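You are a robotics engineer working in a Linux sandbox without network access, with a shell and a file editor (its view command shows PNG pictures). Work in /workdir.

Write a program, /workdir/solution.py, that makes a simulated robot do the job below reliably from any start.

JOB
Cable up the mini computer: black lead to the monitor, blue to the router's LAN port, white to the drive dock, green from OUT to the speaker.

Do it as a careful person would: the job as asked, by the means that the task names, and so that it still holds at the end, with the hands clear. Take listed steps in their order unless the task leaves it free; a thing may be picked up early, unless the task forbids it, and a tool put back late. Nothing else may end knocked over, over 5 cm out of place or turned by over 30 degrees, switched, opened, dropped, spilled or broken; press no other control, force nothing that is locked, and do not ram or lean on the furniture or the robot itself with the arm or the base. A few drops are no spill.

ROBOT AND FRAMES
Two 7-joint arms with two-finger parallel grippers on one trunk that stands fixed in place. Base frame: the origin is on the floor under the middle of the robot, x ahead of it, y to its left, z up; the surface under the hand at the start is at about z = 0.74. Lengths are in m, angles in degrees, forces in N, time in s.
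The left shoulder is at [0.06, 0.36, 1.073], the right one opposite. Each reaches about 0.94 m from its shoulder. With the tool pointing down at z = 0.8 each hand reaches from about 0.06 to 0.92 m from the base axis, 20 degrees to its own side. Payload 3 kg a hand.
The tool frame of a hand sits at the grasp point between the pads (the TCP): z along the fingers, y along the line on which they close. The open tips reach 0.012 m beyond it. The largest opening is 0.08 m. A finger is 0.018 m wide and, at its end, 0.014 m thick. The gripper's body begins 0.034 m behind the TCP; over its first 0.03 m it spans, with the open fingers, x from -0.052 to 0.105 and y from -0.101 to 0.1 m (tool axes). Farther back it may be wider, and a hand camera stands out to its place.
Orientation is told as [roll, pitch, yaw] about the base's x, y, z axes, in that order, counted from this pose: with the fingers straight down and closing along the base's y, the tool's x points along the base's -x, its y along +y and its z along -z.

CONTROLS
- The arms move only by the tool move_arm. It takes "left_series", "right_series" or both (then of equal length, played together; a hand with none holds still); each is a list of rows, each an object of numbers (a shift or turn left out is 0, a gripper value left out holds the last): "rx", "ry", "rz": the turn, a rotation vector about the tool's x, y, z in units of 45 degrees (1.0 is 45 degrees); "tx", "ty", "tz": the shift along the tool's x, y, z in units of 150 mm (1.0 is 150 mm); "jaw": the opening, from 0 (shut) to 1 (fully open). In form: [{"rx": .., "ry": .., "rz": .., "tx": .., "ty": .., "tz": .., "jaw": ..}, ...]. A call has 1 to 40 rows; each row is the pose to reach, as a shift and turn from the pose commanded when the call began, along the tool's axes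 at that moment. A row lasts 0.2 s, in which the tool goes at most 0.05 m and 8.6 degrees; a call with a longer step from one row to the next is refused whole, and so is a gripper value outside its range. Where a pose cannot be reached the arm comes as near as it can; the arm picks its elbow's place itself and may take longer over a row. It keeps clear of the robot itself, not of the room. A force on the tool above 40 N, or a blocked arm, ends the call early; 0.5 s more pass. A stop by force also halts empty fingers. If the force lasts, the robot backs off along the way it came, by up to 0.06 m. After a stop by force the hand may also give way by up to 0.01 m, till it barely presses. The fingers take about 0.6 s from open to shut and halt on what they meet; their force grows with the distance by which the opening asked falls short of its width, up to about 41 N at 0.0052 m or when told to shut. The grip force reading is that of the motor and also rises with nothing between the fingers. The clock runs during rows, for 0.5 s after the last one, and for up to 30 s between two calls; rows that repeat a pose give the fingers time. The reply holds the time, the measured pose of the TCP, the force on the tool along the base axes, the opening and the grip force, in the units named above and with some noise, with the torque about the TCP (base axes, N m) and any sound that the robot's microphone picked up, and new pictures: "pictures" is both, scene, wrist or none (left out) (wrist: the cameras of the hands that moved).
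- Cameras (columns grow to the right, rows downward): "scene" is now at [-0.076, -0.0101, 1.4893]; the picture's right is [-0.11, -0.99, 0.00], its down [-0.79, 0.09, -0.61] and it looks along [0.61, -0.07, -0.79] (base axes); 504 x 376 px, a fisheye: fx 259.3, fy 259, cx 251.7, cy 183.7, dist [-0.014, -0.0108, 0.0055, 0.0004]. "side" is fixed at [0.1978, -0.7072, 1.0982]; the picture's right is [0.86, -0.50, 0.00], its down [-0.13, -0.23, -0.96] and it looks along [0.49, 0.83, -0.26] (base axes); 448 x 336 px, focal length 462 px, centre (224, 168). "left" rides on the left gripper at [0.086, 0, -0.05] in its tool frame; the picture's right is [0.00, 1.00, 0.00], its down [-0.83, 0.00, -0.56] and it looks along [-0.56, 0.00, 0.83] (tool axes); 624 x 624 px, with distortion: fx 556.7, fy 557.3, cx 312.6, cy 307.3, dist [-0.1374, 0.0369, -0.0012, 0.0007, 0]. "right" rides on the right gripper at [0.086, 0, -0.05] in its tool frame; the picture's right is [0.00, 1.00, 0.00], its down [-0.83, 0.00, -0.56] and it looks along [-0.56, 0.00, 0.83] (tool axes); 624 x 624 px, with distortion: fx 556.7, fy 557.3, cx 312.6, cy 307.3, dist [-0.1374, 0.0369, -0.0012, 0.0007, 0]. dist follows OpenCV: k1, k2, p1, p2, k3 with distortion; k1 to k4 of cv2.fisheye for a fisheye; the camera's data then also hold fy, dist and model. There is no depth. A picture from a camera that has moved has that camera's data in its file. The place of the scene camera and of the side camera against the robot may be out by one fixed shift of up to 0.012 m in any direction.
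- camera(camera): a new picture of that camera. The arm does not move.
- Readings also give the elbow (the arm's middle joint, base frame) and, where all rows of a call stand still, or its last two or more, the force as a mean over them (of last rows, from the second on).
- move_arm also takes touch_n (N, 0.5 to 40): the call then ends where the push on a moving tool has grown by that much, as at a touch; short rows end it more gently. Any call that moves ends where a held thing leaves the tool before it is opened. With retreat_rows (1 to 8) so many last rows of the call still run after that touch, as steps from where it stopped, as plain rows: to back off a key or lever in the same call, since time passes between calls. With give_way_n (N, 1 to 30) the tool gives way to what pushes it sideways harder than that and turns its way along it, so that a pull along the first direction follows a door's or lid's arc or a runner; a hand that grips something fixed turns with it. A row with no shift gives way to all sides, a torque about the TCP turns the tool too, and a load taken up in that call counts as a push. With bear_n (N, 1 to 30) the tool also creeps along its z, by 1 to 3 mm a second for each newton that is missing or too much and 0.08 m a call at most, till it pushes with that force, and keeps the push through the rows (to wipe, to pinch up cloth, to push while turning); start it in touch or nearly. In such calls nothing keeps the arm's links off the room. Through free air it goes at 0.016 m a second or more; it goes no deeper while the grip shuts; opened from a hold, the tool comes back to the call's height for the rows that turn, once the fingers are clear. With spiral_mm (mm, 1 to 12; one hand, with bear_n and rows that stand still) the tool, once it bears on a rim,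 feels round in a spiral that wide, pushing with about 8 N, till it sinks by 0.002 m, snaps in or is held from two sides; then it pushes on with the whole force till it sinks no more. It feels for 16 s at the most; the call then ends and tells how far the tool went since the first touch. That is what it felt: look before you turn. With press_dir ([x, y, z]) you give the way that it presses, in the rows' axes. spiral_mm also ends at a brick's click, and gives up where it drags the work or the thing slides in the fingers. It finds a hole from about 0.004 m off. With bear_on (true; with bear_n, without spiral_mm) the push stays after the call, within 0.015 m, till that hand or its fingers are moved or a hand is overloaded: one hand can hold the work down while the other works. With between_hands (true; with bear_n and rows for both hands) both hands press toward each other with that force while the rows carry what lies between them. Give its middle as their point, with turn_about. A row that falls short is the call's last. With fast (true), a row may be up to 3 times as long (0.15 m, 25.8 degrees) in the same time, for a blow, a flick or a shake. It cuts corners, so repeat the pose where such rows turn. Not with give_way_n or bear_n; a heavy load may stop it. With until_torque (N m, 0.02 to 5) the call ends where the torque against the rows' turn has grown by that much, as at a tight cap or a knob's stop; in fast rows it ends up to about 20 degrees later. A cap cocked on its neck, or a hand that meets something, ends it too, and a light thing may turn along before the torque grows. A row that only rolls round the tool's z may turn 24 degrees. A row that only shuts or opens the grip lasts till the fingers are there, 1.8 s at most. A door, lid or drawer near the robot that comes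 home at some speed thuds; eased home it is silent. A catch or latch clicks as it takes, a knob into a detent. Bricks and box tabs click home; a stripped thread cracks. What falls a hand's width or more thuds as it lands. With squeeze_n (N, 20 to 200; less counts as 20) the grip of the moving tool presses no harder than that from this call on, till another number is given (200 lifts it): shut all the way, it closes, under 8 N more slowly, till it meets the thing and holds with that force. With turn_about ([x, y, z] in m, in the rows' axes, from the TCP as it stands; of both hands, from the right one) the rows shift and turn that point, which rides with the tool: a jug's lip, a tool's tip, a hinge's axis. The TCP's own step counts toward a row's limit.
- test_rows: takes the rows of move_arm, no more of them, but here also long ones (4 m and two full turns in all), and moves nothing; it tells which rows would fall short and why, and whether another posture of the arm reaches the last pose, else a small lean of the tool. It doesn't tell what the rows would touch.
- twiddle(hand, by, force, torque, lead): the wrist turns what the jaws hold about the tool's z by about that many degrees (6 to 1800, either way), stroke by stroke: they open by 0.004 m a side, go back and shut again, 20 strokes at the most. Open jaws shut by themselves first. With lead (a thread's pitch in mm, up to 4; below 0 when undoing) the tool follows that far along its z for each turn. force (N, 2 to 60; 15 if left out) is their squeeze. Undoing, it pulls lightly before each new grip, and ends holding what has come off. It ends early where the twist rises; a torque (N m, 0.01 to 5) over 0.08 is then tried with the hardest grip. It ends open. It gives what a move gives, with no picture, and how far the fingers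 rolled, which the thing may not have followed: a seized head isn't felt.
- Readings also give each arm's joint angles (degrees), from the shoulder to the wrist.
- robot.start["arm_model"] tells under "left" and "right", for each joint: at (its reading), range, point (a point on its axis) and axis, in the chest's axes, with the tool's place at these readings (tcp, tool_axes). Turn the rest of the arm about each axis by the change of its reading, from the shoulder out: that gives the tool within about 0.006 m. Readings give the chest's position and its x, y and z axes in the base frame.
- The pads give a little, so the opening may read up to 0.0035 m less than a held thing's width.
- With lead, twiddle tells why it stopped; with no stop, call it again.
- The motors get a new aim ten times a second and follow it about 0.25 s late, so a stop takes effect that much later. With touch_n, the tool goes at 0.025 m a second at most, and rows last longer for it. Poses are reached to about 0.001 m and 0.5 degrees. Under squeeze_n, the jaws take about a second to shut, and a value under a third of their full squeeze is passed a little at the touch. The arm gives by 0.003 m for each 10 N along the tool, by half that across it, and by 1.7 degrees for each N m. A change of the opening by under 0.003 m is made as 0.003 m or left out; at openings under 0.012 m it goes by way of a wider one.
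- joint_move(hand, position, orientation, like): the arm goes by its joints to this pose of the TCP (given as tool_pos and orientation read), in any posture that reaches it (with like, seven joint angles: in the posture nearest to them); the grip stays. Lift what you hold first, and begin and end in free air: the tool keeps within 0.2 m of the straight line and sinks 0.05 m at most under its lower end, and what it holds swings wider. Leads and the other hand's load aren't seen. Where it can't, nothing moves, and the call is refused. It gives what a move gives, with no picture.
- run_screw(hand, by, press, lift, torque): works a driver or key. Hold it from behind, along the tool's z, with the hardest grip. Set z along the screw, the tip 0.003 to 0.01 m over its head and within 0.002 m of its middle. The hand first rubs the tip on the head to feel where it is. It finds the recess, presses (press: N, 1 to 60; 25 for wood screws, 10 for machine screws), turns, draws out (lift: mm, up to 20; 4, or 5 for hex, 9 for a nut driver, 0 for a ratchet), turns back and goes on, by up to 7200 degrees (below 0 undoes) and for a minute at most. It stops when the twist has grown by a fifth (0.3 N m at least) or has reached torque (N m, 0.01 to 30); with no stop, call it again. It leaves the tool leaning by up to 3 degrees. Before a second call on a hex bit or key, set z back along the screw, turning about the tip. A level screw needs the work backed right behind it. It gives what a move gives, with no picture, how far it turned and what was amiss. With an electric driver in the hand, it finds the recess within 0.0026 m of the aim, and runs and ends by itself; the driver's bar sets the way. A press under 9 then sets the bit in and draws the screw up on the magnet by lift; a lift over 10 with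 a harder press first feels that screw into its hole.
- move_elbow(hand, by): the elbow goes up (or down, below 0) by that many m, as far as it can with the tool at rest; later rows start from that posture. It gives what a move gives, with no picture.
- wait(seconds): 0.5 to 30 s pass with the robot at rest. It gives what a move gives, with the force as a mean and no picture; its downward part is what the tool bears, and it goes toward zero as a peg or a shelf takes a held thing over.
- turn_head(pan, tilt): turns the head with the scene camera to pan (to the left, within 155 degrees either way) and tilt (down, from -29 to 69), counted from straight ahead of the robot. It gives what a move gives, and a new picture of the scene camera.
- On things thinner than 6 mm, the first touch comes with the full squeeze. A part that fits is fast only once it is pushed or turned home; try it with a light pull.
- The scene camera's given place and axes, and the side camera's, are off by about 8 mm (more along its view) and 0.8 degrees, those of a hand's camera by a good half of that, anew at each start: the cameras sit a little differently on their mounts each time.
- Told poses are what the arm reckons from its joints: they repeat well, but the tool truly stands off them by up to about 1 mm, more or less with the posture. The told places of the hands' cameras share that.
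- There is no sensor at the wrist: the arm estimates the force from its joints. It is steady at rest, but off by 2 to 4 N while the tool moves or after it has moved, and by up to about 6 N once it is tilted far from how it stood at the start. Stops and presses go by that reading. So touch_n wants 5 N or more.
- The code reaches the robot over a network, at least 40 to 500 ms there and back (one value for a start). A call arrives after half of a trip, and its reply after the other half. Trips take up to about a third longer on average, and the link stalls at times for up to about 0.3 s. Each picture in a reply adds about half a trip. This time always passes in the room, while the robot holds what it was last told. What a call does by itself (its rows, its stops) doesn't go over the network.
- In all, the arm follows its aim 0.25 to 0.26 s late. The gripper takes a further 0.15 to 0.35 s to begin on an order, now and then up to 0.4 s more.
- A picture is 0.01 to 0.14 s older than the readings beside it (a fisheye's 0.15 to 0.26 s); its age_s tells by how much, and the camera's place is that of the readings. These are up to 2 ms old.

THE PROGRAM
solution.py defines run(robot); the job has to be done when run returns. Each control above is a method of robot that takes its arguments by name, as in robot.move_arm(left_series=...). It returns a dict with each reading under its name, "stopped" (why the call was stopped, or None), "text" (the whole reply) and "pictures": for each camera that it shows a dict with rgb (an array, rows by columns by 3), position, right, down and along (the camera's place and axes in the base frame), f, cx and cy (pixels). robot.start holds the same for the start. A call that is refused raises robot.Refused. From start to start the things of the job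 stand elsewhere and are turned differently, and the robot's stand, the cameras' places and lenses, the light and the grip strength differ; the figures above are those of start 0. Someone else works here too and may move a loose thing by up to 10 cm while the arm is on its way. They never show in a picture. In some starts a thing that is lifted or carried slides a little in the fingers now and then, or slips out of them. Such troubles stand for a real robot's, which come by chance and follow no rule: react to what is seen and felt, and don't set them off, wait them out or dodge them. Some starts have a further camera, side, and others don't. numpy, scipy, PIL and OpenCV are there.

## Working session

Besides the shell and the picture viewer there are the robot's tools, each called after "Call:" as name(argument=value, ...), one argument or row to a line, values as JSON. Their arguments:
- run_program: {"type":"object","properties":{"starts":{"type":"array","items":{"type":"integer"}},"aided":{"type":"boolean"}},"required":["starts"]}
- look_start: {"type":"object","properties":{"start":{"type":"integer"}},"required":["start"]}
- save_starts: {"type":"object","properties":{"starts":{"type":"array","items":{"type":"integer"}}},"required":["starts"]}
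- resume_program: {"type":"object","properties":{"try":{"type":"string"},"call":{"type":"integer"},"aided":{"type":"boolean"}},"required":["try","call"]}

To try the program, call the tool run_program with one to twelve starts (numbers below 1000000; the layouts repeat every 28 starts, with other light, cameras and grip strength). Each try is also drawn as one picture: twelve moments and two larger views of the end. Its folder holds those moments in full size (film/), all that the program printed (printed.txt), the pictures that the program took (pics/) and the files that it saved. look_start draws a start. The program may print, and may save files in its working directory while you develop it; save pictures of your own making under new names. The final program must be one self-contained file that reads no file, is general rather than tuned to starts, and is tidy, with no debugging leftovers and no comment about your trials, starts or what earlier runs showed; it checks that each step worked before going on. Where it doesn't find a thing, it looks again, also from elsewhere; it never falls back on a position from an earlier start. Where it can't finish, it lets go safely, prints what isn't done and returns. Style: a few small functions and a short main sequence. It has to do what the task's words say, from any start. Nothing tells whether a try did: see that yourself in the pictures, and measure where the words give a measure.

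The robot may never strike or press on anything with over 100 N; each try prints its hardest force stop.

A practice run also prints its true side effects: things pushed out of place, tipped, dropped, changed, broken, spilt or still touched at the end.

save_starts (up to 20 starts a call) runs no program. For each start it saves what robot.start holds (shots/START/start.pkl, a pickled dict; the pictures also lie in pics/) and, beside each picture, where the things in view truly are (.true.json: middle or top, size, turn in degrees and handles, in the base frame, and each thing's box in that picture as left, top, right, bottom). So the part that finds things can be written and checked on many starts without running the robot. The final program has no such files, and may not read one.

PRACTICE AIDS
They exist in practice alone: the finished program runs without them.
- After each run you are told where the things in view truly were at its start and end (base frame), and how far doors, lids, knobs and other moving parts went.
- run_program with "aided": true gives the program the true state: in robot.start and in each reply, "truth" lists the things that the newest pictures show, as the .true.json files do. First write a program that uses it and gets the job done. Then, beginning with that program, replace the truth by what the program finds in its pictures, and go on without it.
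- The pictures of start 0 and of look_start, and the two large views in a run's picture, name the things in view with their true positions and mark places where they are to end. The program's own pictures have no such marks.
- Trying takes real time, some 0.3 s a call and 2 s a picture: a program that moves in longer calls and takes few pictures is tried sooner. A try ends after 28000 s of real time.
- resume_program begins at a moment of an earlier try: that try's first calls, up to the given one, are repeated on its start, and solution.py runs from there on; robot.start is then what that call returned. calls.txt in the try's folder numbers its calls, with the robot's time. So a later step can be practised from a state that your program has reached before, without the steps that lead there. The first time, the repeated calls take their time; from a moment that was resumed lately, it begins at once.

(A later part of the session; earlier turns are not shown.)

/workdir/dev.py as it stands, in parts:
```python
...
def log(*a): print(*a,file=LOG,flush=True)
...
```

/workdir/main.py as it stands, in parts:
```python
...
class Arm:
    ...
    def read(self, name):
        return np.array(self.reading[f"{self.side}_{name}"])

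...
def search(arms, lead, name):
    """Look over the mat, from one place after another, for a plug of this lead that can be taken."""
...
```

View /workdir/runs/022_start3027/film.png

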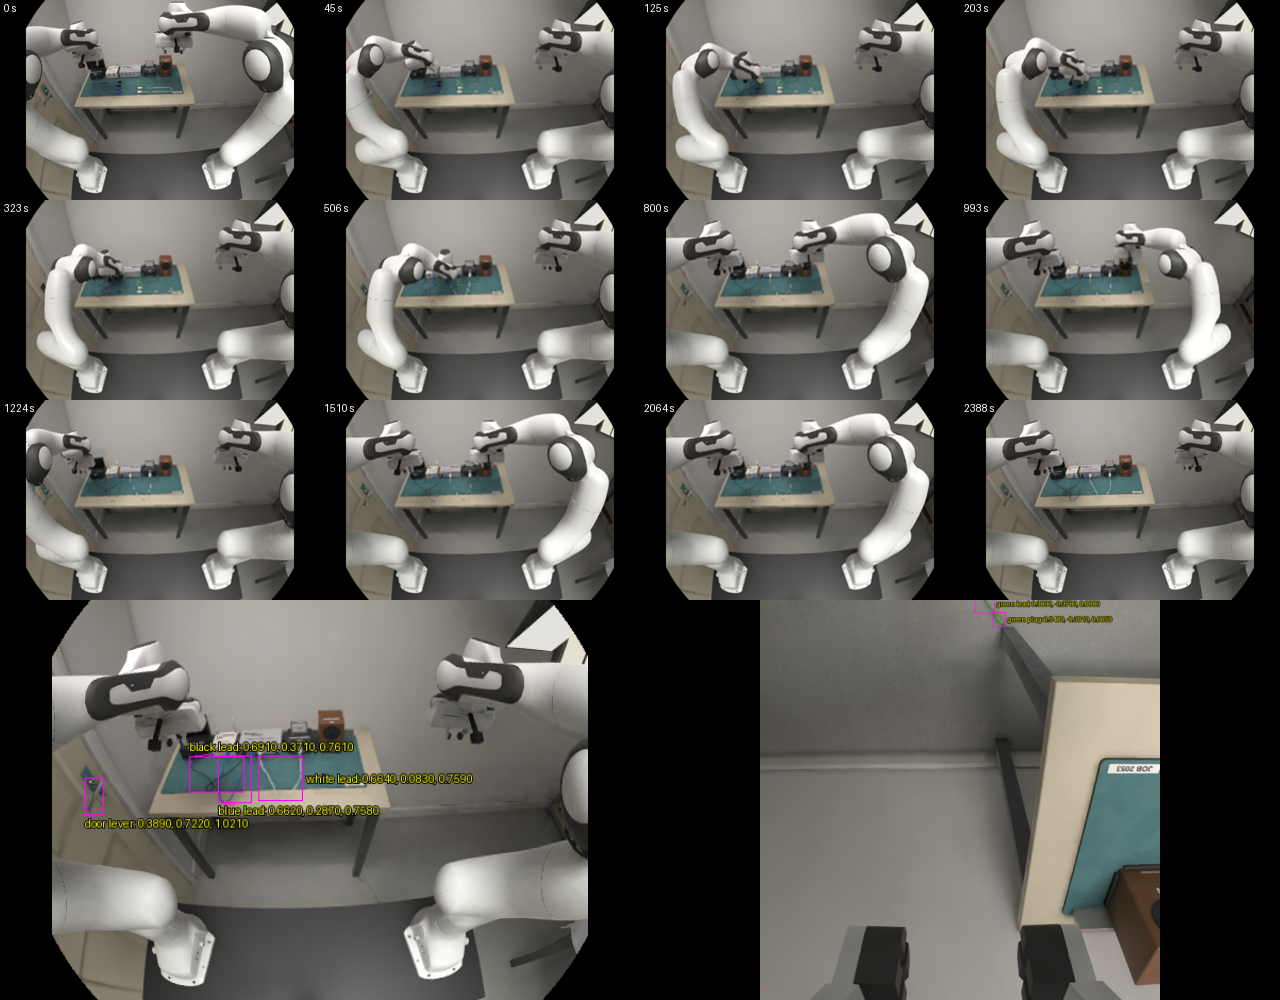

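```bash
cd /workdir && awk '/#283 /{f=1} f{print} /#356 /{exit}' runs/022_start3027/log.txt | cut -c1-230; sed -n '345,356p' runs/022_start3027/calls.txt | cut -c1-200
```

```text
   #283 t=564 r 20 (-123.8 -104.2 59.6 | -0.1 0.2 0.1) F [ 1.4 -0.1 -1.3] gap 0.0    j [29 10 65 39]
!! insert #283 the green plug is not between the fingers
> recover left
> recover right
   #284 t=566 r 3 (-123.9 -104.3 59.4 | -0.1 0.2 0.2) F [ 1.5  0.3 -1.4] gap 15.9    j [29 10 65 39]
   #285 t=568 r 5 (-139.4 -103.6 111.3 | -0.1 0.2 0.2) F [ 1.6  0.3 -0.1] gap 15.9    j [28 10 72 40]
   #286 t=570 r 6 (-150.0 -104.2 200.0 | -0.1 0.2 0.2) F [-0.1  0.7 -0.3] gap 15.9    j [28 11 73 40]
   #288 t=576 l 12 (-208.5 -110.5 262.8 | -0.3 5.0 0.1) F [-0.6  0.7  2.4] gap 30.2    j [ 13  15 105  29]
  survey #289 green(-58.9 -85.8 5.5|-0 -0 89) green(-112.0 -84.6 5.5|-0 0 71)
  = choose_grasp left loose cost 22.9 (-61.6 -85.7 17.8 | 12.0 0.0 -90.7) open 20.3 strain 0.89
  = choose_grasp right firm cost 1.7 (-117.3 -98.6 17.6 | -3.5 -30.0 73.2) open 19.4 strain 0.90
   #290 t=579 l 4 (-208.6 -110.1 262.9 | -0.3 5.0 0.2) F [-0.7  0.4  2.6] gap 30.2    j [ 13  15 105  29]
   #292 t=587 r 21 (-134.2 -88.4 111.2 | 0.0 0.0 -3.6) F [ 0.5  0.3 -0.4] gap 30.0    j [28 13 66 46]
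   #294 t=591 r 14 (-119.4 -108.2 98.7 | 0.0 -8.0 71.1) F [ 0.9  0.3 -0.1] gap 30.0    j [ 13  29  74 -26]
  survey #295 green(-113.0 -83.5 6.1|-0 0 71) green(-59.1 -84.5 5.5|-0 0 89)
  = choose_grasp right firm cost 1.7 (-118.3 -97.1 17.6 | -3.5 -29.8 72.8) open 19.4 strain 0.90
> take right green
   #296 t=595 r 8 (-118.2 -96.6 62.3 | -3.6 -30.0 73.0) F [0.3 1.3 0.3] gap 18.9    j [  5  34  88 -32]
   #297 t=596 r 2 (-118.6 -96.7 55.7 | -3.1 -29.9 72.8) F [0.6 0.9 0.7] gap 18.9    j [  5  34  87 -32]
   #298 t=599 r 11 (-117.9 -98.1 18.1 | -3.6 -30.0 73.0) F [1.  1.2 1.1] gap 18.9 7   j [  7  32  84 -33]
   #299 t=601 r 3 (-117.9 -98.0 18.1 | -3.6 -30.0 73.0) F [0.9 1.3 1. ] gap 10.3    j [  7  32  84 -33]
   #300 t=603 r 4 (-120.8 -97.9 46.4 | -3.6 -30.0 73.0) F [ 0.3  0.8 -0.2] gap 10.3    j [  6  33  88 -32]
> insert right speaker
   #301 t=607 r 17 (-124.0 -102.3 61.2 | -0.2 0.2 0.1) F [ 1.5  0.5 -0.8] gap 10.3    j [27 13 64 41]
   #302 t=610 r 10 (-111.2 -295.1 61.1 | -0.0 -10.1 -0.2) F [ 0.5  1.  -1.7] gap 10.3    j [ 14   8 102  35]
   #303 t=612 r 4 (-84.7 -324.4 78.9 | 0.1 -27.9 -0.4) F [-0.5  0.9 -3.2] gap 10.3    j [ 25  -9 108  48]
   #305 t=614 r 4 (-85.9 -265.0 77.2 | -0.4 -28.3 0.4) F [ 1.1  0.6 -2.6] gap 10.3    j [ 31 -10 103  52]
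  = see_socket ('speaker', '(4.0 -0.5 -0.9 | 0.0 0.0 0.0)')
   #307 t=616 r 4 (-110.3 -295.2 52.6 | -3.3 -29.9 1.6) F [ 1.6  2.3 -1.3] gap 10.3    j [ 37 -20 110  60]
   #308 t=618 r 6 (-124.9 -295.1 57.9 | -2.7 0.1 1.6) F [ 1.6  0.8 -1.2] gap 10.3    j [12 11 96 30]
  fit hand #309 change (2.1 0.9 0.4 | -3.6 0.9 -0.2) score 0.93 (first 0.93 of 1)
  = see_in_hand (21.9 0.9 -25.4 | -0.8 30.9 -0.2)
   #310 t=621 r 9 (-56.2 -296.9 43.5 | 0.8 -30.7 -0.2) F [ 1.3  1.5 -1.9] gap 10.3    j [ 27 -11  98  52]
   #311 t=622 r 2 (-48.8 -296.6 43.8 | 0.7 -31.2 -0.2) F [ 0.2  1.6 -2.4] gap 10.3    j [ 27 -11  97  52]
   #312 t=623 r 2 (-43.7 -296.4 43.8 | 0.8 -30.6 -0.3) F [-0.4  1.9 -1.7] gap 10.3    j [25 -9 95 50]
   #313 t=626 r 21 (-42.8 -296.3 42.7 | 0.5 -30.5 -0.1) F [-1.   1.2 -2.1] gap 10.3 22 TOUCH  j [25 -9 95 50]
   #314 t=643 r 3 (-40.0 -294.1 45.0 | 1.9 -30.4 -1.0) F [-6.2  2.3 -1.8] gap 10.3   ['the right tool went since the first touch: [0.0026, 0.0022, 0.0024]'] j [24 -8 94 48]
   #315 t=644 r 3 (-40.9 -294.1 45.1 | 0.8 -30.8 -0.4) F [-0.1  1.2 -2.2] gap 10.3 15   j [ 26 -10  95  49]
   #316 t=646 r 2 (-40.2 -293.6 44.7 | 0.7 -30.7 -0.3) F [-3.   0.8 -1.6] gap 10.3    j [ 26 -10  94  49]
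  = push_home (True, 'NO-SNAP', '(-12.4 2.9 1.0 | -0.0 0.2 -0.1)')
   #317 t=648 r 3 (-39.5 -294.3 45.0 | 0.7 -30.7 -0.3) F [-0.4  0.9 -2.5] gap 15.1    j [ 26 -10  94  49]
   #318 t=650 r 5 (-66.0 -294.4 94.0 | 0.8 -30.7 -0.3) F [ 0.9  1.6 -1.9] gap 15.1    j [ 28 -11 104  49]
   #319 t=653 r 11 (-65.0 -302.4 194.1 | 0.2 10.0 -0.1) F [ 0.6 -0.5 -0.3] gap 30.2    j [11 12 66 22]
   #321 t=656 r 9 (-65.9 -316.9 187.3 | -0.2 0.1 25.1) F [ 0.8 -0.7 -1.3] gap 30.2    j [ 7 14 82 -1]
   #323 t=660 r 13 (-65.9 -273.6 187.6 | 0.0 0.1 -25.0) F [ 0.3 -0.4 -1.4] gap 30.2    j [17  6 77 49]
  fit seat #320 change (-5.6 0.9 0.4 | 0.4 -0.2 -0.4) score 0.28 (first 0.16 of 7)
  fit seat #322 change (-11.8 -1.5 -0.1 | -0.1 -0.0 0.4) score 0.24 (first 0.15 of 7)
  fit seat #324 change (-4.8 -0.3 0.2 | 0.0 -0.0 0.3) score 0.15 (first 0.09 of 7)
  = see_seated (False, 'TRUE tip -8.0 of 13.5 (speaker face 1.7)')
   #325 t=663 r 8 (-206.2 -279.7 261.4 | 0.0 4.8 -0.1) F [ 0.4  0.5 -0.4] gap 30.2    j [ 12  15 107  27]
  survey #326 green(-58.8 -85.4 5.5|-0 0 90) green(-28.4 -290.5 5.5|-0 -0 159)
  = choose_grasp right loose cost 25.0 (-35.1 -288.7 17.4 | 4.6 -29.9 -23.7) open 16.5 strain 0.88
  = choose_grasp right loose cost 25.0 (-35.1 -288.7 17.4 | 4.6 -29.9 -23.7) open 16.5 strain 0.88
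   #327 t=671 r 19 (-20.6 -217.8 191.9 | -0.1 -0.1 -96.6) F [ 0.3  0.1 -0.7] gap 30.2    j [ 28 -11  40 118]
   #329 t=676 r 17 (-63.8 -276.7 113.4 | 0.2 -7.8 -21.4) F [ 0.5  1.1 -0.9] gap 30.2    j [23 -2 86 48]
  survey #330 green(-34.2 -289.2 12.9|22 23 -14)
  = choose_grasp right firm cost 4.4 (-43.4 -290.3 23.3 | 25.8 -4.2 -27.8) open 19.7 strain 0.87
> take right green
   #331 t=681 r 10 (-43.4 -290.2 68.4 | 25.5 -4.4 -27.7) F [ 0.7  0.1 -0.8] gap 20.3    j [ 5 16 93 30]
   #332 t=682 r 2 (-42.4 -290.2 62.0 | 26.0 -4.2 -27.7) F [-0.1  0.6 -0.7] gap 20.3    j [ 4 17 92 29]
   #333 t=685 r 11 (-43.7 -290.7 22.8 | 26.0 -4.2 -27.7) F [0.1 1.7 0.3] gap 20.3 7   j [ 4 17 90 28]
   #334 t=687 r 3 (-43.8 -290.3 24.1 | 26.1 -4.3 -27.7) F [-0.   2.2  2.8] gap 10.0    j [ 4 17 90 28]
   #335 t=689 r 7 (-124.7 -290.2 52.1 | 26.0 -4.2 -27.7) F [ 1.8  1.6 -1. ] gap 10.0    j [  1  21 112  27]
> insert right speaker
   #336 t=692 r 9 (-117.2 -290.0 59.8 | -0.2 0.1 -0.4) F [ 0.7  0.4 -2.3] gap 10.0    j [19  3 95 24]
   #337 t=693 r 3 (-110.4 -295.2 62.5 | 0.1 -10.0 0.2) F [ 0.2  1.1 -1.2] gap 10.0    j [ 22   0 102  27]
   #338 t=695 r 4 (-85.5 -324.9 77.2 | 0.0 -28.0 0.2) F [ 0.5  1.4 -2.2] gap 10.0    j [ 30 -14 110  36]
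   #340 t=697 r 4 (-84.0 -265.4 78.6 | 0.0 -28.0 -0.3) F [ 1.3  0.5 -1.5] gap 10.0    j [ 37 -16 104  41]
  = see_socket ('speaker', '(0.5 0.4 0.5 | 0.0 0.0 0.0)')
   #342 t=700 r 4 (-112.1 -294.8 49.1 | 7.0 -29.9 -3.3) F [-0.1  1.8 -2.3] gap 10.0    j [ 32 -13 113  40]
   #343 t=702 r 6 (-124.2 -295.1 52.5 | 5.3 0.2 -3.0) F [ 0.6 -0.4 -0.6] gap 10.0    j [11 11 99 25]
  fit hand #344 change (-0.6 1.1 -0.4 | 5.7 -12.9 -1.1) score 0.82 (first 0.57 of 17)
  = see_in_hand (19.1 1.0 -19.8 | -0.3 17.1 0.3)
!! insert #344 the hand would touch the device
> recover left
> recover right
   #345 t=704 r 2 (-125.1 -294.6 52.8 | 5.3 0.1 -3.0) F [ 0.9 -0.4 -0.3] gap 10.0 15   j [11 11 99 25]
   #346 t=706 r 8 (-123.7 -295.7 20.7 | -0.4 -15.0 -3.0) F [ 0.5 -0.9 -0.8] gap 10.0 7 TOUCH  j [ 24  -3 106  40]
   #347 t=708 r 3 (-124.0 -295.7 20.2 | -0.4 -15.0 -3.0) F [ 1.  -0.9 -2.4] gap 14.6    j [ 24  -3 106  40]
   #348 t=710 r 5 (-144.7 -295.4 71.6 | -0.4 -14.9 -3.0) F [ 0.6  0.5 -1.5] gap 14.6    j [ 25  -3 113  40]
   #349 t=712 r 6 (-150.2 -295.9 199.8 | -0.4 -15.0 -3.0) F [-0.5 -0.1 -2. ] gap 14.6    j [ 24  -1 115  36]
   #351 t=718 r 16 (-65.4 -301.1 194.3 | 0.0 10.2 0.0) F [-0.1 -0.1  0. ] gap 30.5   ['heard: thud, thud'] j [12 11 65 21]
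   #353 t=722 r 9 (-66.5 -316.9 187.8 | -0.1 -0.1 25.3) F [-0.2 -0.4 -1. ] gap 30.5    j [ 8 14 83 -2]
   #355 t=726 r 13 (-66.1 -274.2 187.5 | 0.0 0.0 -25.3) F [ 0.9  0.  -1.8] gap 30.5    j [17  6 78 49]
  fit seat #352 change (-4.6 -0.2 0.3 | 0.0 -0.1 -0.0) score 0.15 (first 0.08 of 7)
  fit seat #354 change (-5.1 0.3 -0.2 | 0.1 0.1 -0.1) score 0.16 (first 0.07 of 7)
  fit seat #356 change (-5.1 0.1 0.2 | -0.1 -0.0 0.3) score 0.17 (first 0.10 of 7)
345 703.5 s move_arm
346 706.2 s move_arm
347 707.8 s move_arm
348 709.7 s move_arm
349 711.7 s move_arm
350 714.0 s joint_move
351 718.4 s move_arm
352 718.8 s camera
353 721.6 s move_arm
354 722.0 s camera
355 725.7 s move_arm
356 726.0 s camera
```

```bash
cd /workdir && grep -n -i -B6 -A6 -E 'force on|above 40|40 N' runs/022_start1018/log.txt | cut -c1-260 | head -50
```

```text
163-  = choose_grasp left loose cost 41.5 (-116.2 91.6 15.9 | 0.0 -30.0 55.9) open 52.9 strain 0.83
164-  = choose_grasp left loose cost 41.5 (-116.2 91.6 15.9 | 0.0 -30.0 55.9) open 52.9 strain 0.83
165-> take left black
166-   #146 t=250 l 23 (-116.3 91.0 60.4 | 0.2 -30.0 56.1) F [1.5 0.9 0.5] gap 53.1    j [ 63 -36 113 102]
167-   #147 t=251 l 2 (-115.7 92.0 54.2 | -0.6 -30.0 56.5) F [0.2 0.4 0. ] gap 53.1    j [ 63 -36 113 102]
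168-   #148 t=253 l 11 (-116.9 91.3 16.1 | 0.3 -30.2 55.8) F [-0.2  1.4  2.5] gap 53.1 7   j [ 62 -34 111 103]
169:   #149 t=255 l 3 (-117.6 90.4 22.6 | 0.3 -29.8 55.8) F [1.3 0.2 1.8] gap 25.5  stopped in row 1 (left hand): the force on the tool passed its limit at 40 N (the readings are from after the stop); the commanded pose is now the measured one  j [ 62 -34 111 
170-  = choose_release hand (-105.5 120.2 16.9 | -0.1 -30.0 71.0) plug (-100.0 119.6 7.1 | -0.0 0.0 -59.1)
171-> shift left
172-   #150 t=258 l 9 (-105.5 121.6 32.4 | -0.1 -29.9 71.2) F [ 1.  -0.1 -2.3] gap 38.1    j [ 61 -36 108 108]
173-   #151 t=260 l 4 (-105.3 120.2 19.0 | -0.1 -29.9 71.1) F [1.3 0.1 0.9] gap 38.1 7 TOUCH  j [ 62 -38 107 105]
174-   #152 t=262 l 3 (-105.0 120.0 18.7 | -0.0 -29.9 71.0) F [ 2.9 -0.4  2.3] gap 42.0    j [ 62 -38 106 105]
175-   #153 t=263 l 5 (-124.1 110.3 67.0 | -0.1 -29.9 71.1) F [ 1.6  0.3 -1.6] gap 42.3    j [ 67 -41 111 106]
```

```bash
cd /workdir && ls runs/022_start3027/film runs/022_start3027/pics | head -40; cat pic.py; cat mont.py; ls runs/022_start3027/*.jpg | head -40
```

```text
runs/022_start3027/film:
00_0s.png
01_45s.png
02_125s.png
03_203s.png
04_323s.png
05_506s.png
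06_800s.png
07_993s.png
08_1224s.png
09_1510s.png
10_2064s.png
11_2388s.png

runs/022_start3027/pics:
000_left.json
000_left.png
000_right.json
000_right.png
000_scene.json
000_scene.png
000_side.json
000_side.png
005_right.json
005_right.png
007_right.json
007_right.png
010_right.json
010_right.png
012_right.json
012_right.png
015_right.json
015_right.png
017_right.json
017_right.png
020_right.json
020_right.png
025_left.json
025_left.png
028_left.json
import sys,os,glob,re
def picfile(run,n):
    """picture file of camera call n (my numbering)"""
    calls=[l for l in open(f'{run}/calls.txt') if re.match(r'\s*\d+',l)]
    cams=[i+1 for i,l in enumerate(calls) if re.search(r'\bcamera\b|turn_head',l)]
    fs=sorted((f for f in glob.glob(f'{run}/pics/*.png') if not os.path.basename(f).startswith('000')),key=lambda f:int(os.path.basename(f).split('_')[0]))
    return fs[cams.index(n)]
if __name__=='__main__':
    print(*[picfile(sys.argv[1],int(n)) for n in sys.argv[2:]])
import sys,cv2,numpy as np
def mont(files,out,cols,scale=1.0,labels=None):
    ims=[cv2.imread(f) if isinstance(f,str) else f for f in files]
    ims=[cv2.resize(i,None,fx=scale,fy=scale,interpolation=cv2.INTER_AREA if scale<1 else cv2.INTER_CUBIC) for i in ims]
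    h=max(i.shape[0] for i in ims);w=max(i.shape[1] for i in ims)
    rows=(len(ims)+cols-1)//cols
    M=np.zeros((rows*h,cols*w,3),np.uint8)
    for k,i in enumerate(ims):
        r,c=divmod(k,cols); M[r*h:r*h+i.shape[0],c*w:c*w+i.shape[1]]=i
        if labels: cv2.putText(M,str(labels[k]),(c*w+4,r*h+16),0,0.5,(0,255,255),1,cv2.LINE_AA)
    cv2.imwrite(out,M)
if __name__=='__main__':
    mont(sys.argv[4:],sys.argv[1],int(sys.argv[2]),float(sys.argv[3]))
runs/022_start3027/hand_052.jpg
runs/022_start3027/hand_131.jpg
runs/022_start3027/hand_161.jpg
runs/022_start3027/hand_191.jpg
runs/022_start3027/hand_223.jpg
runs/022_start3027/hand_255.jpg
runs/022_start3027/hand_309.jpg
runs/022_start3027/hand_344.jpg
runs/022_start3027/seat_062.jpg
runs/022_start3027/seat_1000.jpg
runs/022_start3027/seat_141.jpg
runs/022_start3027/seat_171.jpg
runs/022_start3027/seat_201.jpg
runs/022_start3027/seat_233.jpg
runs/022_start3027/seat_265.jpg
runs/022_start3027/seat_320.jpg
runs/022_start3027/seat_322.jpg
runs/022_start3027/seat_324.jpg
runs/022_start3027/seat_352.jpg
runs/022_start3027/seat_354.jpg
runs/022_start3027/seat_356.jpg
runs/022_start3027/seat_388.jpg
runs/022_start3027/seat_390.jpg
runs/022_start3027/seat_392.jpg
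runs/022_start3027/seat_424.jpg
runs/022_start3027/seat_426.jpg
runs/022_start3027/seat_428.jpg
runs/022_start3027/seat_460.jpg
runs/022_start3027/seat_462.jpg
runs/022_start3027/seat_464.jpg
runs/022_start3027/seat_496.jpg
runs/022_start3027/seat_498.jpg
runs/022_start3027/seat_500.jpg
runs/022_start3027/seat_740.jpg
runs/022_start3027/seat_742.jpg
runs/022_start3027/seat_744.jpg
runs/022_start3027/seat_746.jpg
runs/022_start3027/seat_750.jpg
runs/022_start3027/seat_754.jpg
runs/022_start3027/seat_758.jpg
```

```bash
cd /workdir && R=runs/022_start3027 && python3 mont.py v/a.png 3 0.8 $(python3 pic.py $R 304 306 309 339 341 344)
```

```text
(no output)
```

View /workdir/v/a.png

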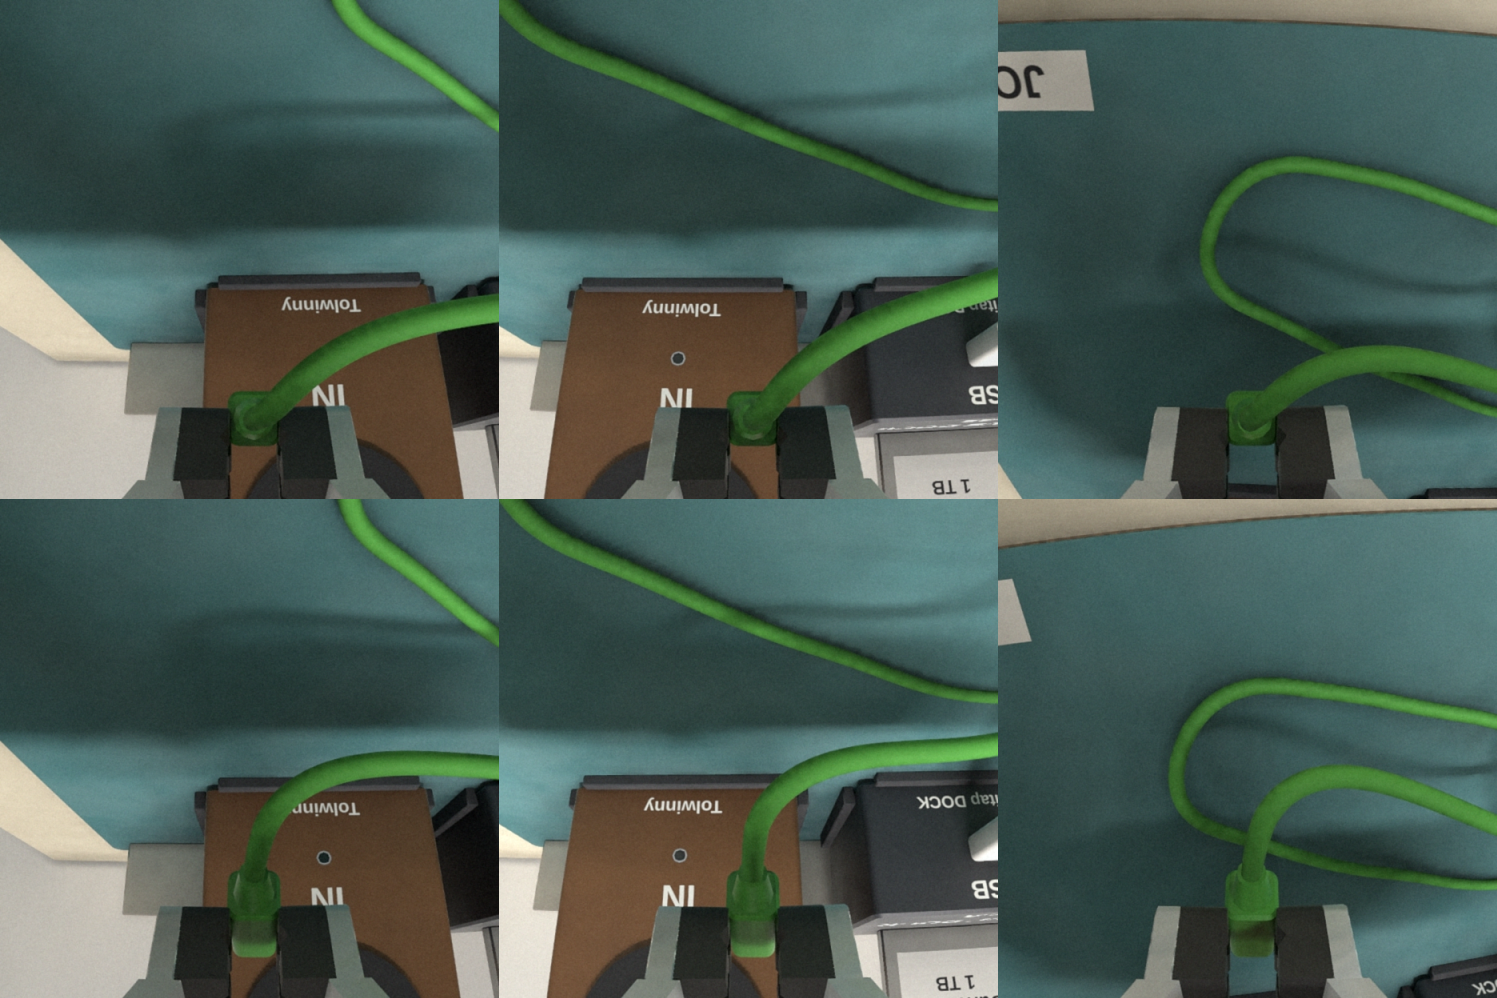

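```bash
cd /workdir && cat > u23.py <<'E'
import re,glob,numpy as np
S=[];H=[]
for f in sorted(glob.glob('runs/0[12]*/log.txt')):
    if int(f[5:8])<16: continue
    L=open(f).read().split('\n')
    for i,l in enumerate(L):
        m=re.search(r"see_socket \('(.*?)', '\((\S+) (\S+) (\S+) ",l)
        if m: S.append((f[5:-8],m[1],*map(float,m.groups()[1:]),re.search(r'#(\d+)',L[i-1])[1]))
        if '= push_home' in l:
            H.append((f[5:-8],l,L[i-3:i]))
A=np.array([s[2:5] for s in S]);print(len(A),A.mean(0),A.std(0),np.percentile(abs(A),[50,90,99],axis=0))
for s in S:
    if abs(s[2])>2.2 or abs(s[3])>2 or abs(s[4])>1.8: print(s)
from collections import defaultdict
D=defaultdict(list)
for f,l,P in H:
    if 'NO-SNAP' in l or 'False' in l: print(f,l); [print('    ',p[:150]) for p in P]; continue
    try:
        v=[(float(re.search(r'\((\S+) ',p)[1]),float(re.search(r'F \[ *(\S+)',p)[1])) for p in P]
        D[re.search(r'gap (\d+)',P[0])[1]].append((v[0][1],v[0][0]-v[1][0],v[1][1],float(re.search(r"'\((\S+) ",l)[1])))
    except Exception as e: pass
for k,v in D.items():
    v=np.array(v); print(k,len(v),'F0,moved,Fpull,depth\n',np.percentile(v,[0,5,50,95,100],axis=0).round(1))
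E
python3 u23.py
```

```text
338 [ 0.49497041  0.0647929  -0.01065089] [0.85875486 0.31232586 0.33715507] [[0.6   0.2   0.2  ]
 [1.4   0.5   0.6  ]
 [3.13  0.9   0.963]]
('017_start103', 'drive dock', 3.5, 0.2, -0.9, '183')
('017_start610', 'monitor', 3.5, -0.5, -0.8, '47')
('021_start1014', 'monitor', 2.5, 0.1, 0.0, '50')
('021_start1017', 'speaker', -7.5, 2.2, -0.6, '318')
('022_start3027', 'speaker', 4.0, -0.5, -0.9, '305')
016_start18   = push_home (True, 'NO-SNAP', '(-8.6 -0.7 0.4 | -0.3 2.2 2.2)')
        #129 t=245 l 3 (-23.8 139.6 42.2 | -2.2 -13.0 3.0) F [ 1.  -1.7 -1.5] gap 14.0  stopped in row 3 (left hand): it sank and bears again, or is held f
        #130 t=246 l 3 (-25.1 139.7 42.0 | -2.4 -13.3 3.0) F [ 7.6 -0.8 -2.8] gap 14.0 15   j [ 25 -21  87 -11]
        #131 t=248 l 2 (-24.7 139.6 42.1 | -2.3 -13.1 3.0) F [ 3.3 -1.2 -0.9] gap 14.0    j [ 25 -21  86 -11]
018_start1013   = push_home (True, 'NO-SNAP', '(-4.8 1.0 0.6 | -0.7 3.8 -0.9)')
        #117 t=198 l 3 (-25.0 67.7 48.7 | 2.4 -16.1 -2.1) F [-1.1 -0.5 -2. ] gap 19.0  stopped in row 3 (left hand): it sank and bears again, or is held fr
        #118 t=199 l 3 (-27.0 67.4 48.7 | 2.4 -16.2 -2.2) F [ 6.4 -2.1 -3.2] gap 19.0 15   j [ 47 -32  89   2]
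        #119 t=200 l 2 (-27.0 67.3 48.8 | 2.5 -16.0 -2.1) F [-0.3 -0.7 -1.5] gap 19.0    j [ 47 -32  89   2]
021_start1022   = push_home (True, 'NO-SNAP', '(-1.5 0.2 1.5 | -1.0 1.7 0.6)')
        #458 t=907 r 3 (-20.6 -1.8 43.8 | -1.0 -13.4 0.9) F [-2.1  2.6 -2.7] gap 16.1  stopped in row 3 (right hand): it sank and bears again, or is held f
        #459 t=909 r 3 (-21.4 -2.0 43.7 | -0.9 -13.5 1.0) F [ 8.1  5.4 -4.7] gap 16.1 15   j [38 -8 50 33]
        #460 t=910 r 2 (-21.4 -1.9 43.8 | -1.0 -13.3 0.9) F [-0.4  2.2 -2.2] gap 16.1    j [38 -8 50 33]
021_start1022   = push_home (True, 'NO-SNAP', '(0.1 -0.1 1.0 | -0.6 2.4 0.2)')
        #470 t=936 r 3 (-19.0 -1.7 43.7 | -0.6 -12.5 0.3) F [-2.8  1.4 -0.4] gap 16.1  stopped in row 3 (right hand): it sank and bears again, or is held f
        #471 t=937 r 3 (-19.7 -2.1 43.5 | -0.5 -12.7 0.4) F [ 7.8  5.  -0.6] gap 16.1 15   j [37 -7 48 34]
        #472 t=938 r 2 (-19.7 -2.1 43.6 | -0.6 -12.6 0.4) F [ 2.9  3.4 -0.7] gap 16.1    j [36 -7 47 34]
022_start3009   = push_home (True, 'NO-SNAP', '(-4.8 0.0 -0.5 | -0.1 -0.6 0.5)')
        #147 t=265 l 3 (-23.1 65.2 39.4 | -0.9 -20.0 0.7) F [-2.8  0.5 -2.4] gap 19.2  stopped in row 3 (left hand): it sank and bears again, or is held fr
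        #148 t=266 l 3 (-23.3 65.2 39.3 | -0.8 -20.2 0.7) F [ 5.4  0.8 -3.2] gap 19.2 15   j [  9   1 101  10]
        #149 t=268 l 2 (-23.3 65.2 39.4 | -0.8 -20.0 0.7) F [ 2.4  2.  -3.4] gap 19.2    j [  9   1 101  10]
022_start3027   = push_home (True, 'NO-SNAP', '(-12.4 2.9 1.0 | -0.0 0.2 -0.1)')
        #314 t=643 r 3 (-40.0 -294.1 45.0 | 1.9 -30.4 -1.0) F [-6.2  2.3 -1.8] gap 10.3   ['the right tool went since the first touch: [0.0026, 0.0022, 0.0
        #315 t=644 r 3 (-40.9 -294.1 45.1 | 0.8 -30.8 -0.4) F [-0.1  1.2 -2.2] gap 10.3 15   j [ 26 -10  95  49]
        #316 t=646 r 2 (-40.2 -293.6 44.7 | 0.7 -30.7 -0.3) F [-3.   0.8 -1.6] gap 10.3    j [ 26 -10  94  49]
19 66 F0,moved,Fpull,depth
 [[-24.7   0.  -11.3  -0.6]
 [ -7.2   0.3   3.9  -0.3]
 [ -3.6   0.9   5.6   0.7]
 [ -0.2   1.6   7.8   2.6]
 [  1.4   1.9  10.2   6.7]]
14 75 F0,moved,Fpull,depth
 [[-8.7  0.   2.1 -4. ]
 [-7.3  0.2  2.7 -3. ]
 [-4.1  0.9  5.4 -1.4]
 [-1.4  1.4  7.6  0.4]
 [-0.4  1.6  8.7  1.3]]
16 67 F0,moved,Fpull,depth
 [[-6.   0.3  2.6 -3.2]
 [-5.1  0.4  3.5 -2.2]
 [-2.2  1.   6.  -0.8]
 [-0.4  1.5  8.2  0.7]
 [ 1.2  1.5 10.4  1.3]]
9 38 F0,moved,Fpull,depth
 [[-6.7  0.1  3.8 -2.3]
 [-4.9  0.1  4.3 -1.7]
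 [-2.1  0.9  6.2  0.3]
 [ 0.1  1.6  8.2  2. ]
 [ 2.5  1.7  9.5  3.4]]
10 36 F0,moved,Fpull,depth
 [[-13.5   0.   -0.2  -3.2]
 [ -5.8   0.2   5.   -2.6]
 [ -2.    0.6   6.8  -0.5]
 [  0.    1.1   8.6   3.6]
 [  1.    1.3   9.   10. ]]
18 10 F0,moved,Fpull,depth
 [[-8.1  0.2  4.2 -2.1]
 [-6.9  0.2  4.4 -1.3]
 [-4.8  1.   5.4  0.5]
 [-4.2  1.4  6.6  3.1]
 [-4.2  1.4  6.8  3.4]]
15 9 F0,moved,Fpull,depth
 [[-3.6  0.1  4.  -1.4]
 [-3.2  0.3  4.2 -1.4]
 [-1.4  0.8  6.  -0.1]
 [-0.1  1.3  7.8  0.8]
 [ 0.2  1.3  8.4  0.8]]
13 2 F0,moved,Fpull,depth
 [[-3.6  0.5  7.  -2.1]
 [-3.5  0.5  7.1 -2.1]
 [-2.8  0.5  8.  -1.8]
 [-2.   0.6  8.9 -1.5]
 [-1.9  0.6  9.  -1.5]]
```

```bash
cd /workdir && awk '/connect green computer OUT/{f=1} f{print} /push_home/{if(f)exit}' runs/022_start1020/log.txt | cut -c1-200
```

```text
> connect green computer OUT
   #298 t=552 r 12 (-208.2 -74.2 260.6 | 0.3 4.9 -0.1) F [ 0.1  0.4 -1.4] gap 29.7    j [ 64 -36 112  28]
  elbow [ 64.  14. -36. 112.  13.  61.  28.] -> [ 31.  12.  -1. 112.   4.  60.  34.] None
  survey #300 green(-58.3 -84.5 5.5|-0 0 90) green(-105.1 -235.7 5.5|0 0 -30)
  = choose_grasp right loose cost 18.5 (-60.9 -84.5 17.8 | -12.0 0.0 89.7) open 20.3 strain 0.84
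  = choose_grasp right firm cost 0.6 (-110.0 -232.8 15.4 | 0.0 -15.0 -30.3) open 19.0 strain 0.70
   #301 t=559 r 11 (-122.1 -247.3 106.6 | 0.1 0.2 44.4) F [-0.   1.1 -0.2] gap 29.7    j [ 13  -1 121 -27]
   #303 t=563 r 14 (-126.6 -219.4 96.6 | -0.1 -8.2 -30.1) F [-0.4  1.1 -0.3] gap 29.7    j [ 36 -19 123  51]
  survey #304
  survey #304
  survey #304
> recover left
> recover right
   #305 t=566 r 6 (-150.5 -219.8 199.8 | -0.1 -8.2 -30.0) F [ 1.   0.1 -1.2] gap 29.7    j [ 40 -24 127  56]
   #307 t=573 r 14 (-207.6 -74.7 258.3 | -0.4 4.9 -0.1) F [-0.7  1.1 -1.8] gap 29.7    j [  0  32 112  41]
  elbow [  0.  14.  32. 112.  -5.  60.  41.] -> [ 27.  12.   3. 112.   2.  60.  35.] None
  survey #309 green(-58.5 -84.0 5.5|-0 0 90) green(-104.8 -235.3 5.5|0 0 -31) green(10.3 -314.6 5.5|0 0 -179)
  = choose_grasp right loose cost 18.5 (-61.1 -84.0 17.8 | -12.0 0.0 89.5) open 20.3 strain 0.84
  = choose_grasp right firm cost 0.6 (-109.6 -232.4 15.4 | 0.0 -15.0 -30.8) open 19.0 strain 0.70
   #310 t=580 r 9 (-78.5 -86.2 106.4 | -0.3 0.1 14.7) F [-1.1 -0.7 -0.4] gap 29.7    j [22  2 94 17]
   #312 t=584 r 15 (-62.0 -111.7 96.3 | 0.1 -7.9 89.6) F [-0.8  0.9 -0.4] gap 29.7    j [  2  20  97 -59]
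  survey #313 green(-59.2 -84.8 5.6|-0 -0 90)
  = choose_grasp right loose cost 18.5 (-61.8 -84.8 17.8 | -12.0 0.0 89.8) open 20.3 strain 0.84
> take right green
   #314 t=588 r 8 (-61.9 -84.4 63.0 | -12.1 0.1 89.7) F [-0.4  0.1 -0.7] gap 20.7    j [ 16   9  98 -42]
   #315 t=589 r 2 (-61.8 -84.2 56.0 | -12.1 0.1 89.7) F [-0.8  0.7 -0.7] gap 20.7    j [ 16   8  98 -42]
   #316 t=592 r 11 (-61.3 -84.8 17.9 | -11.9 -0.4 89.7) F [-0.6  1.4 -0.5] gap 20.7 7   j [ 16   8  96 -42]
   #317 t=594 r 3 (-61.4 -84.8 18.6 | -12.0 -0.4 89.7) F [-0.8  1.4  0.8] gap 9.7    j [ 16   8  96 -42]
  = choose_release hand (-112.6 -114.8 19.3 | -12.0 0.0 89.8) plug (-110.0 -114.8 7.2 | 0.0 0.0 89.8)
> shift right
   #318 t=598 r 8 (-112.6 -114.6 38.5 | -12.0 0.2 89.8) F [ 0.3  0.5 -1.8] gap 9.7    j [ 16   6 112 -38]
   #319 t=600 r 5 (-113.0 -114.6 19.8 | -12.0 0.2 89.7) F [ 0.2  0.8 -1.2] gap 9.7 7   j [ 17   5 110 -38]
   #320 t=601 r 3 (-112.2 -115.4 19.2 | -11.8 -0.1 89.8) F [0.3 0.7 0.6] gap 15.8    j [ 16   6 110 -38]
   #321 t=603 r 5 (-132.2 -115.2 70.4 | -11.9 -0.1 89.8) F [ 0.3  0.5 -1.1] gap 15.8    j [ 16   8 117 -38]
   #322 t=607 r 17 (-208.8 -109.7 260.2 | -0.1 5.1 0.2) F [ 1.   1.1 -1.7] gap 29.9    j [ 22   6 116  32]
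  survey #323 green(-109.3 -112.8 5.5|-0 0 102) green(9.7 -312.4 5.5|-0 -0 -179)
  = choose_grasp right firm cost 1.4 (-108.3 -118.5 15.8 | -1.0 -15.0 102.1) open 19.1 strain 0.79
  = choose_grasp None
  = choose_grasp None
   #324 t=614 r 8 (-128.8 -117.8 107.6 | 0.2 0.1 26.7) F [-0.1 -0.  -1.4] gap 29.9    j [ 18   6 110   6]
   #326 t=618 r 14 (-107.1 -140.3 96.2 | -0.2 -7.9 102.0) F [ 1.2  0.8 -1.1] gap 29.9    j [ -4  25 110 -71]
  survey #327 green(-110.2 -112.8 5.6|-0 -0 102)
  = choose_grasp right firm cost 1.0 (-109.0 -118.4 15.4 | -0.0 -15.0 102.3) open 19.0 strain 0.79
> take right green
   #328 t=622 r 6 (-108.9 -118.7 60.2 | -0.1 -15.1 102.3) F [ 0.2  0.  -2.4] gap 18.7    j [ -5  27 108 -77]
   #329 t=623 r 2 (-109.0 -117.7 53.9 | -0.1 -15.1 102.3) F [ 0.7  0.2 -0.5] gap 18.7    j [ -5  26 108 -77]
   #330 t=626 r 11 (-109.5 -118.5 15.3 | -0.1 -15.1 102.3) F [ 0.3  0.4 -0.9] gap 18.7 7   j [ -4  25 106 -77]
   #331 t=628 r 3 (-109.5 -118.5 15.4 | -0.1 -15.1 102.3) F [ 0.3  0.2 -1. ] gap 10.1    j [ -4  25 106 -77]
   #332 t=629 r 4 (-113.4 -118.7 43.9 | 0.3 -15.0 102.2) F [-0.1  0.5 -1.9] gap 10.1    j [ -5  26 108 -77]
> insert right computer OUT
   #333 t=634 r 19 (-118.8 -118.4 60.6 | -0.1 -0.4 0.3) F [ 1.   0.8 -2.1] gap 10.1    j [ 28  -5 108  26]
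   #334 t=636 r 5 (-109.5 -36.7 61.8 | -0.1 -10.0 -0.3) F [-1.4 -1.3 -1.3] gap 10.1    j [ 37  -9 101  38]
   #335 t=637 r 4 (-84.7 -65.8 77.9 | -0.0 -28.1 0.3) F [-0.9  1.4 -2.1] gap 10.1    j [ 49 -24 110  49]
   #337 t=639 r 4 (-84.9 -5.7 78.0 | -0.1 -27.8 -0.1) F [-0.3  0.2 -2.2] gap 10.1    j [ 52 -24 101  52]
  = see_socket ('computer OUT', '(1.3 -0.1 -0.3 | 0.0 0.0 0.0)')
   #339 t=641 r 4 (-104.0 -36.0 52.2 | 0.4 -14.9 -0.2) F [-0.9  1.  -0.1] gap 10.1    j [ 40 -12 103  41]
   #340 t=643 r 6 (-118.3 -37.0 50.7 | 0.1 14.9 0.1) F [ 0.6 -0.2 -0.3] gap 10.1    j [26  1 82 28]
  fit hand #341 change (-1.3 0.3 0.6 | 0.3 1.1 -0.0) score 0.96 (first 0.96 of 1)
  = see_in_hand (16.3 0.3 -14.0 | 0.3 16.1 -0.0)
   #342 t=646 r 9 (-47.3 -35.3 42.9 | -0.3 -16.0 0.2) F [-1.5  0.7 -1.8] gap 10.1    j [ 36 -11  90  39]
   #343 t=648 r 2 (-38.3 -36.6 42.9 | -0.4 -16.0 0.2) F [-1.5  0.  -2. ] gap 10.1    j [ 35 -10  88  38]
   #344 t=649 r 2 (-34.5 -35.8 42.6 | -0.3 -16.0 0.2) F [-0.4  1.1 -1.5] gap 10.1    j [ 35 -10  86  38]
   #345 t=653 r 21 (-20.0 -36.2 43.1 | -0.4 -16.0 -0.0) F [-2.  -0.   0.7] gap 10.1 22 TOUCH ['heard: snap'] j [ 34 -10  82  37]
   #346 t=654 r 3 (-20.2 -36.2 42.9 | -0.3 -16.3 -0.0) F [ 7.1  1.4 -1.9] gap 10.1 15   j [ 34 -10  83  37]
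   #347 t=655 r 2 (-20.2 -36.2 42.9 | -0.3 -16.3 -0.0) F [ 3.4  1.  -1. ] gap 10.1    j [ 34 -10  83  37]
  = push_home (True, 'SNAP', '(-2.0 0.0 0.3 | -0.0 -0.2 -0.1)')
```

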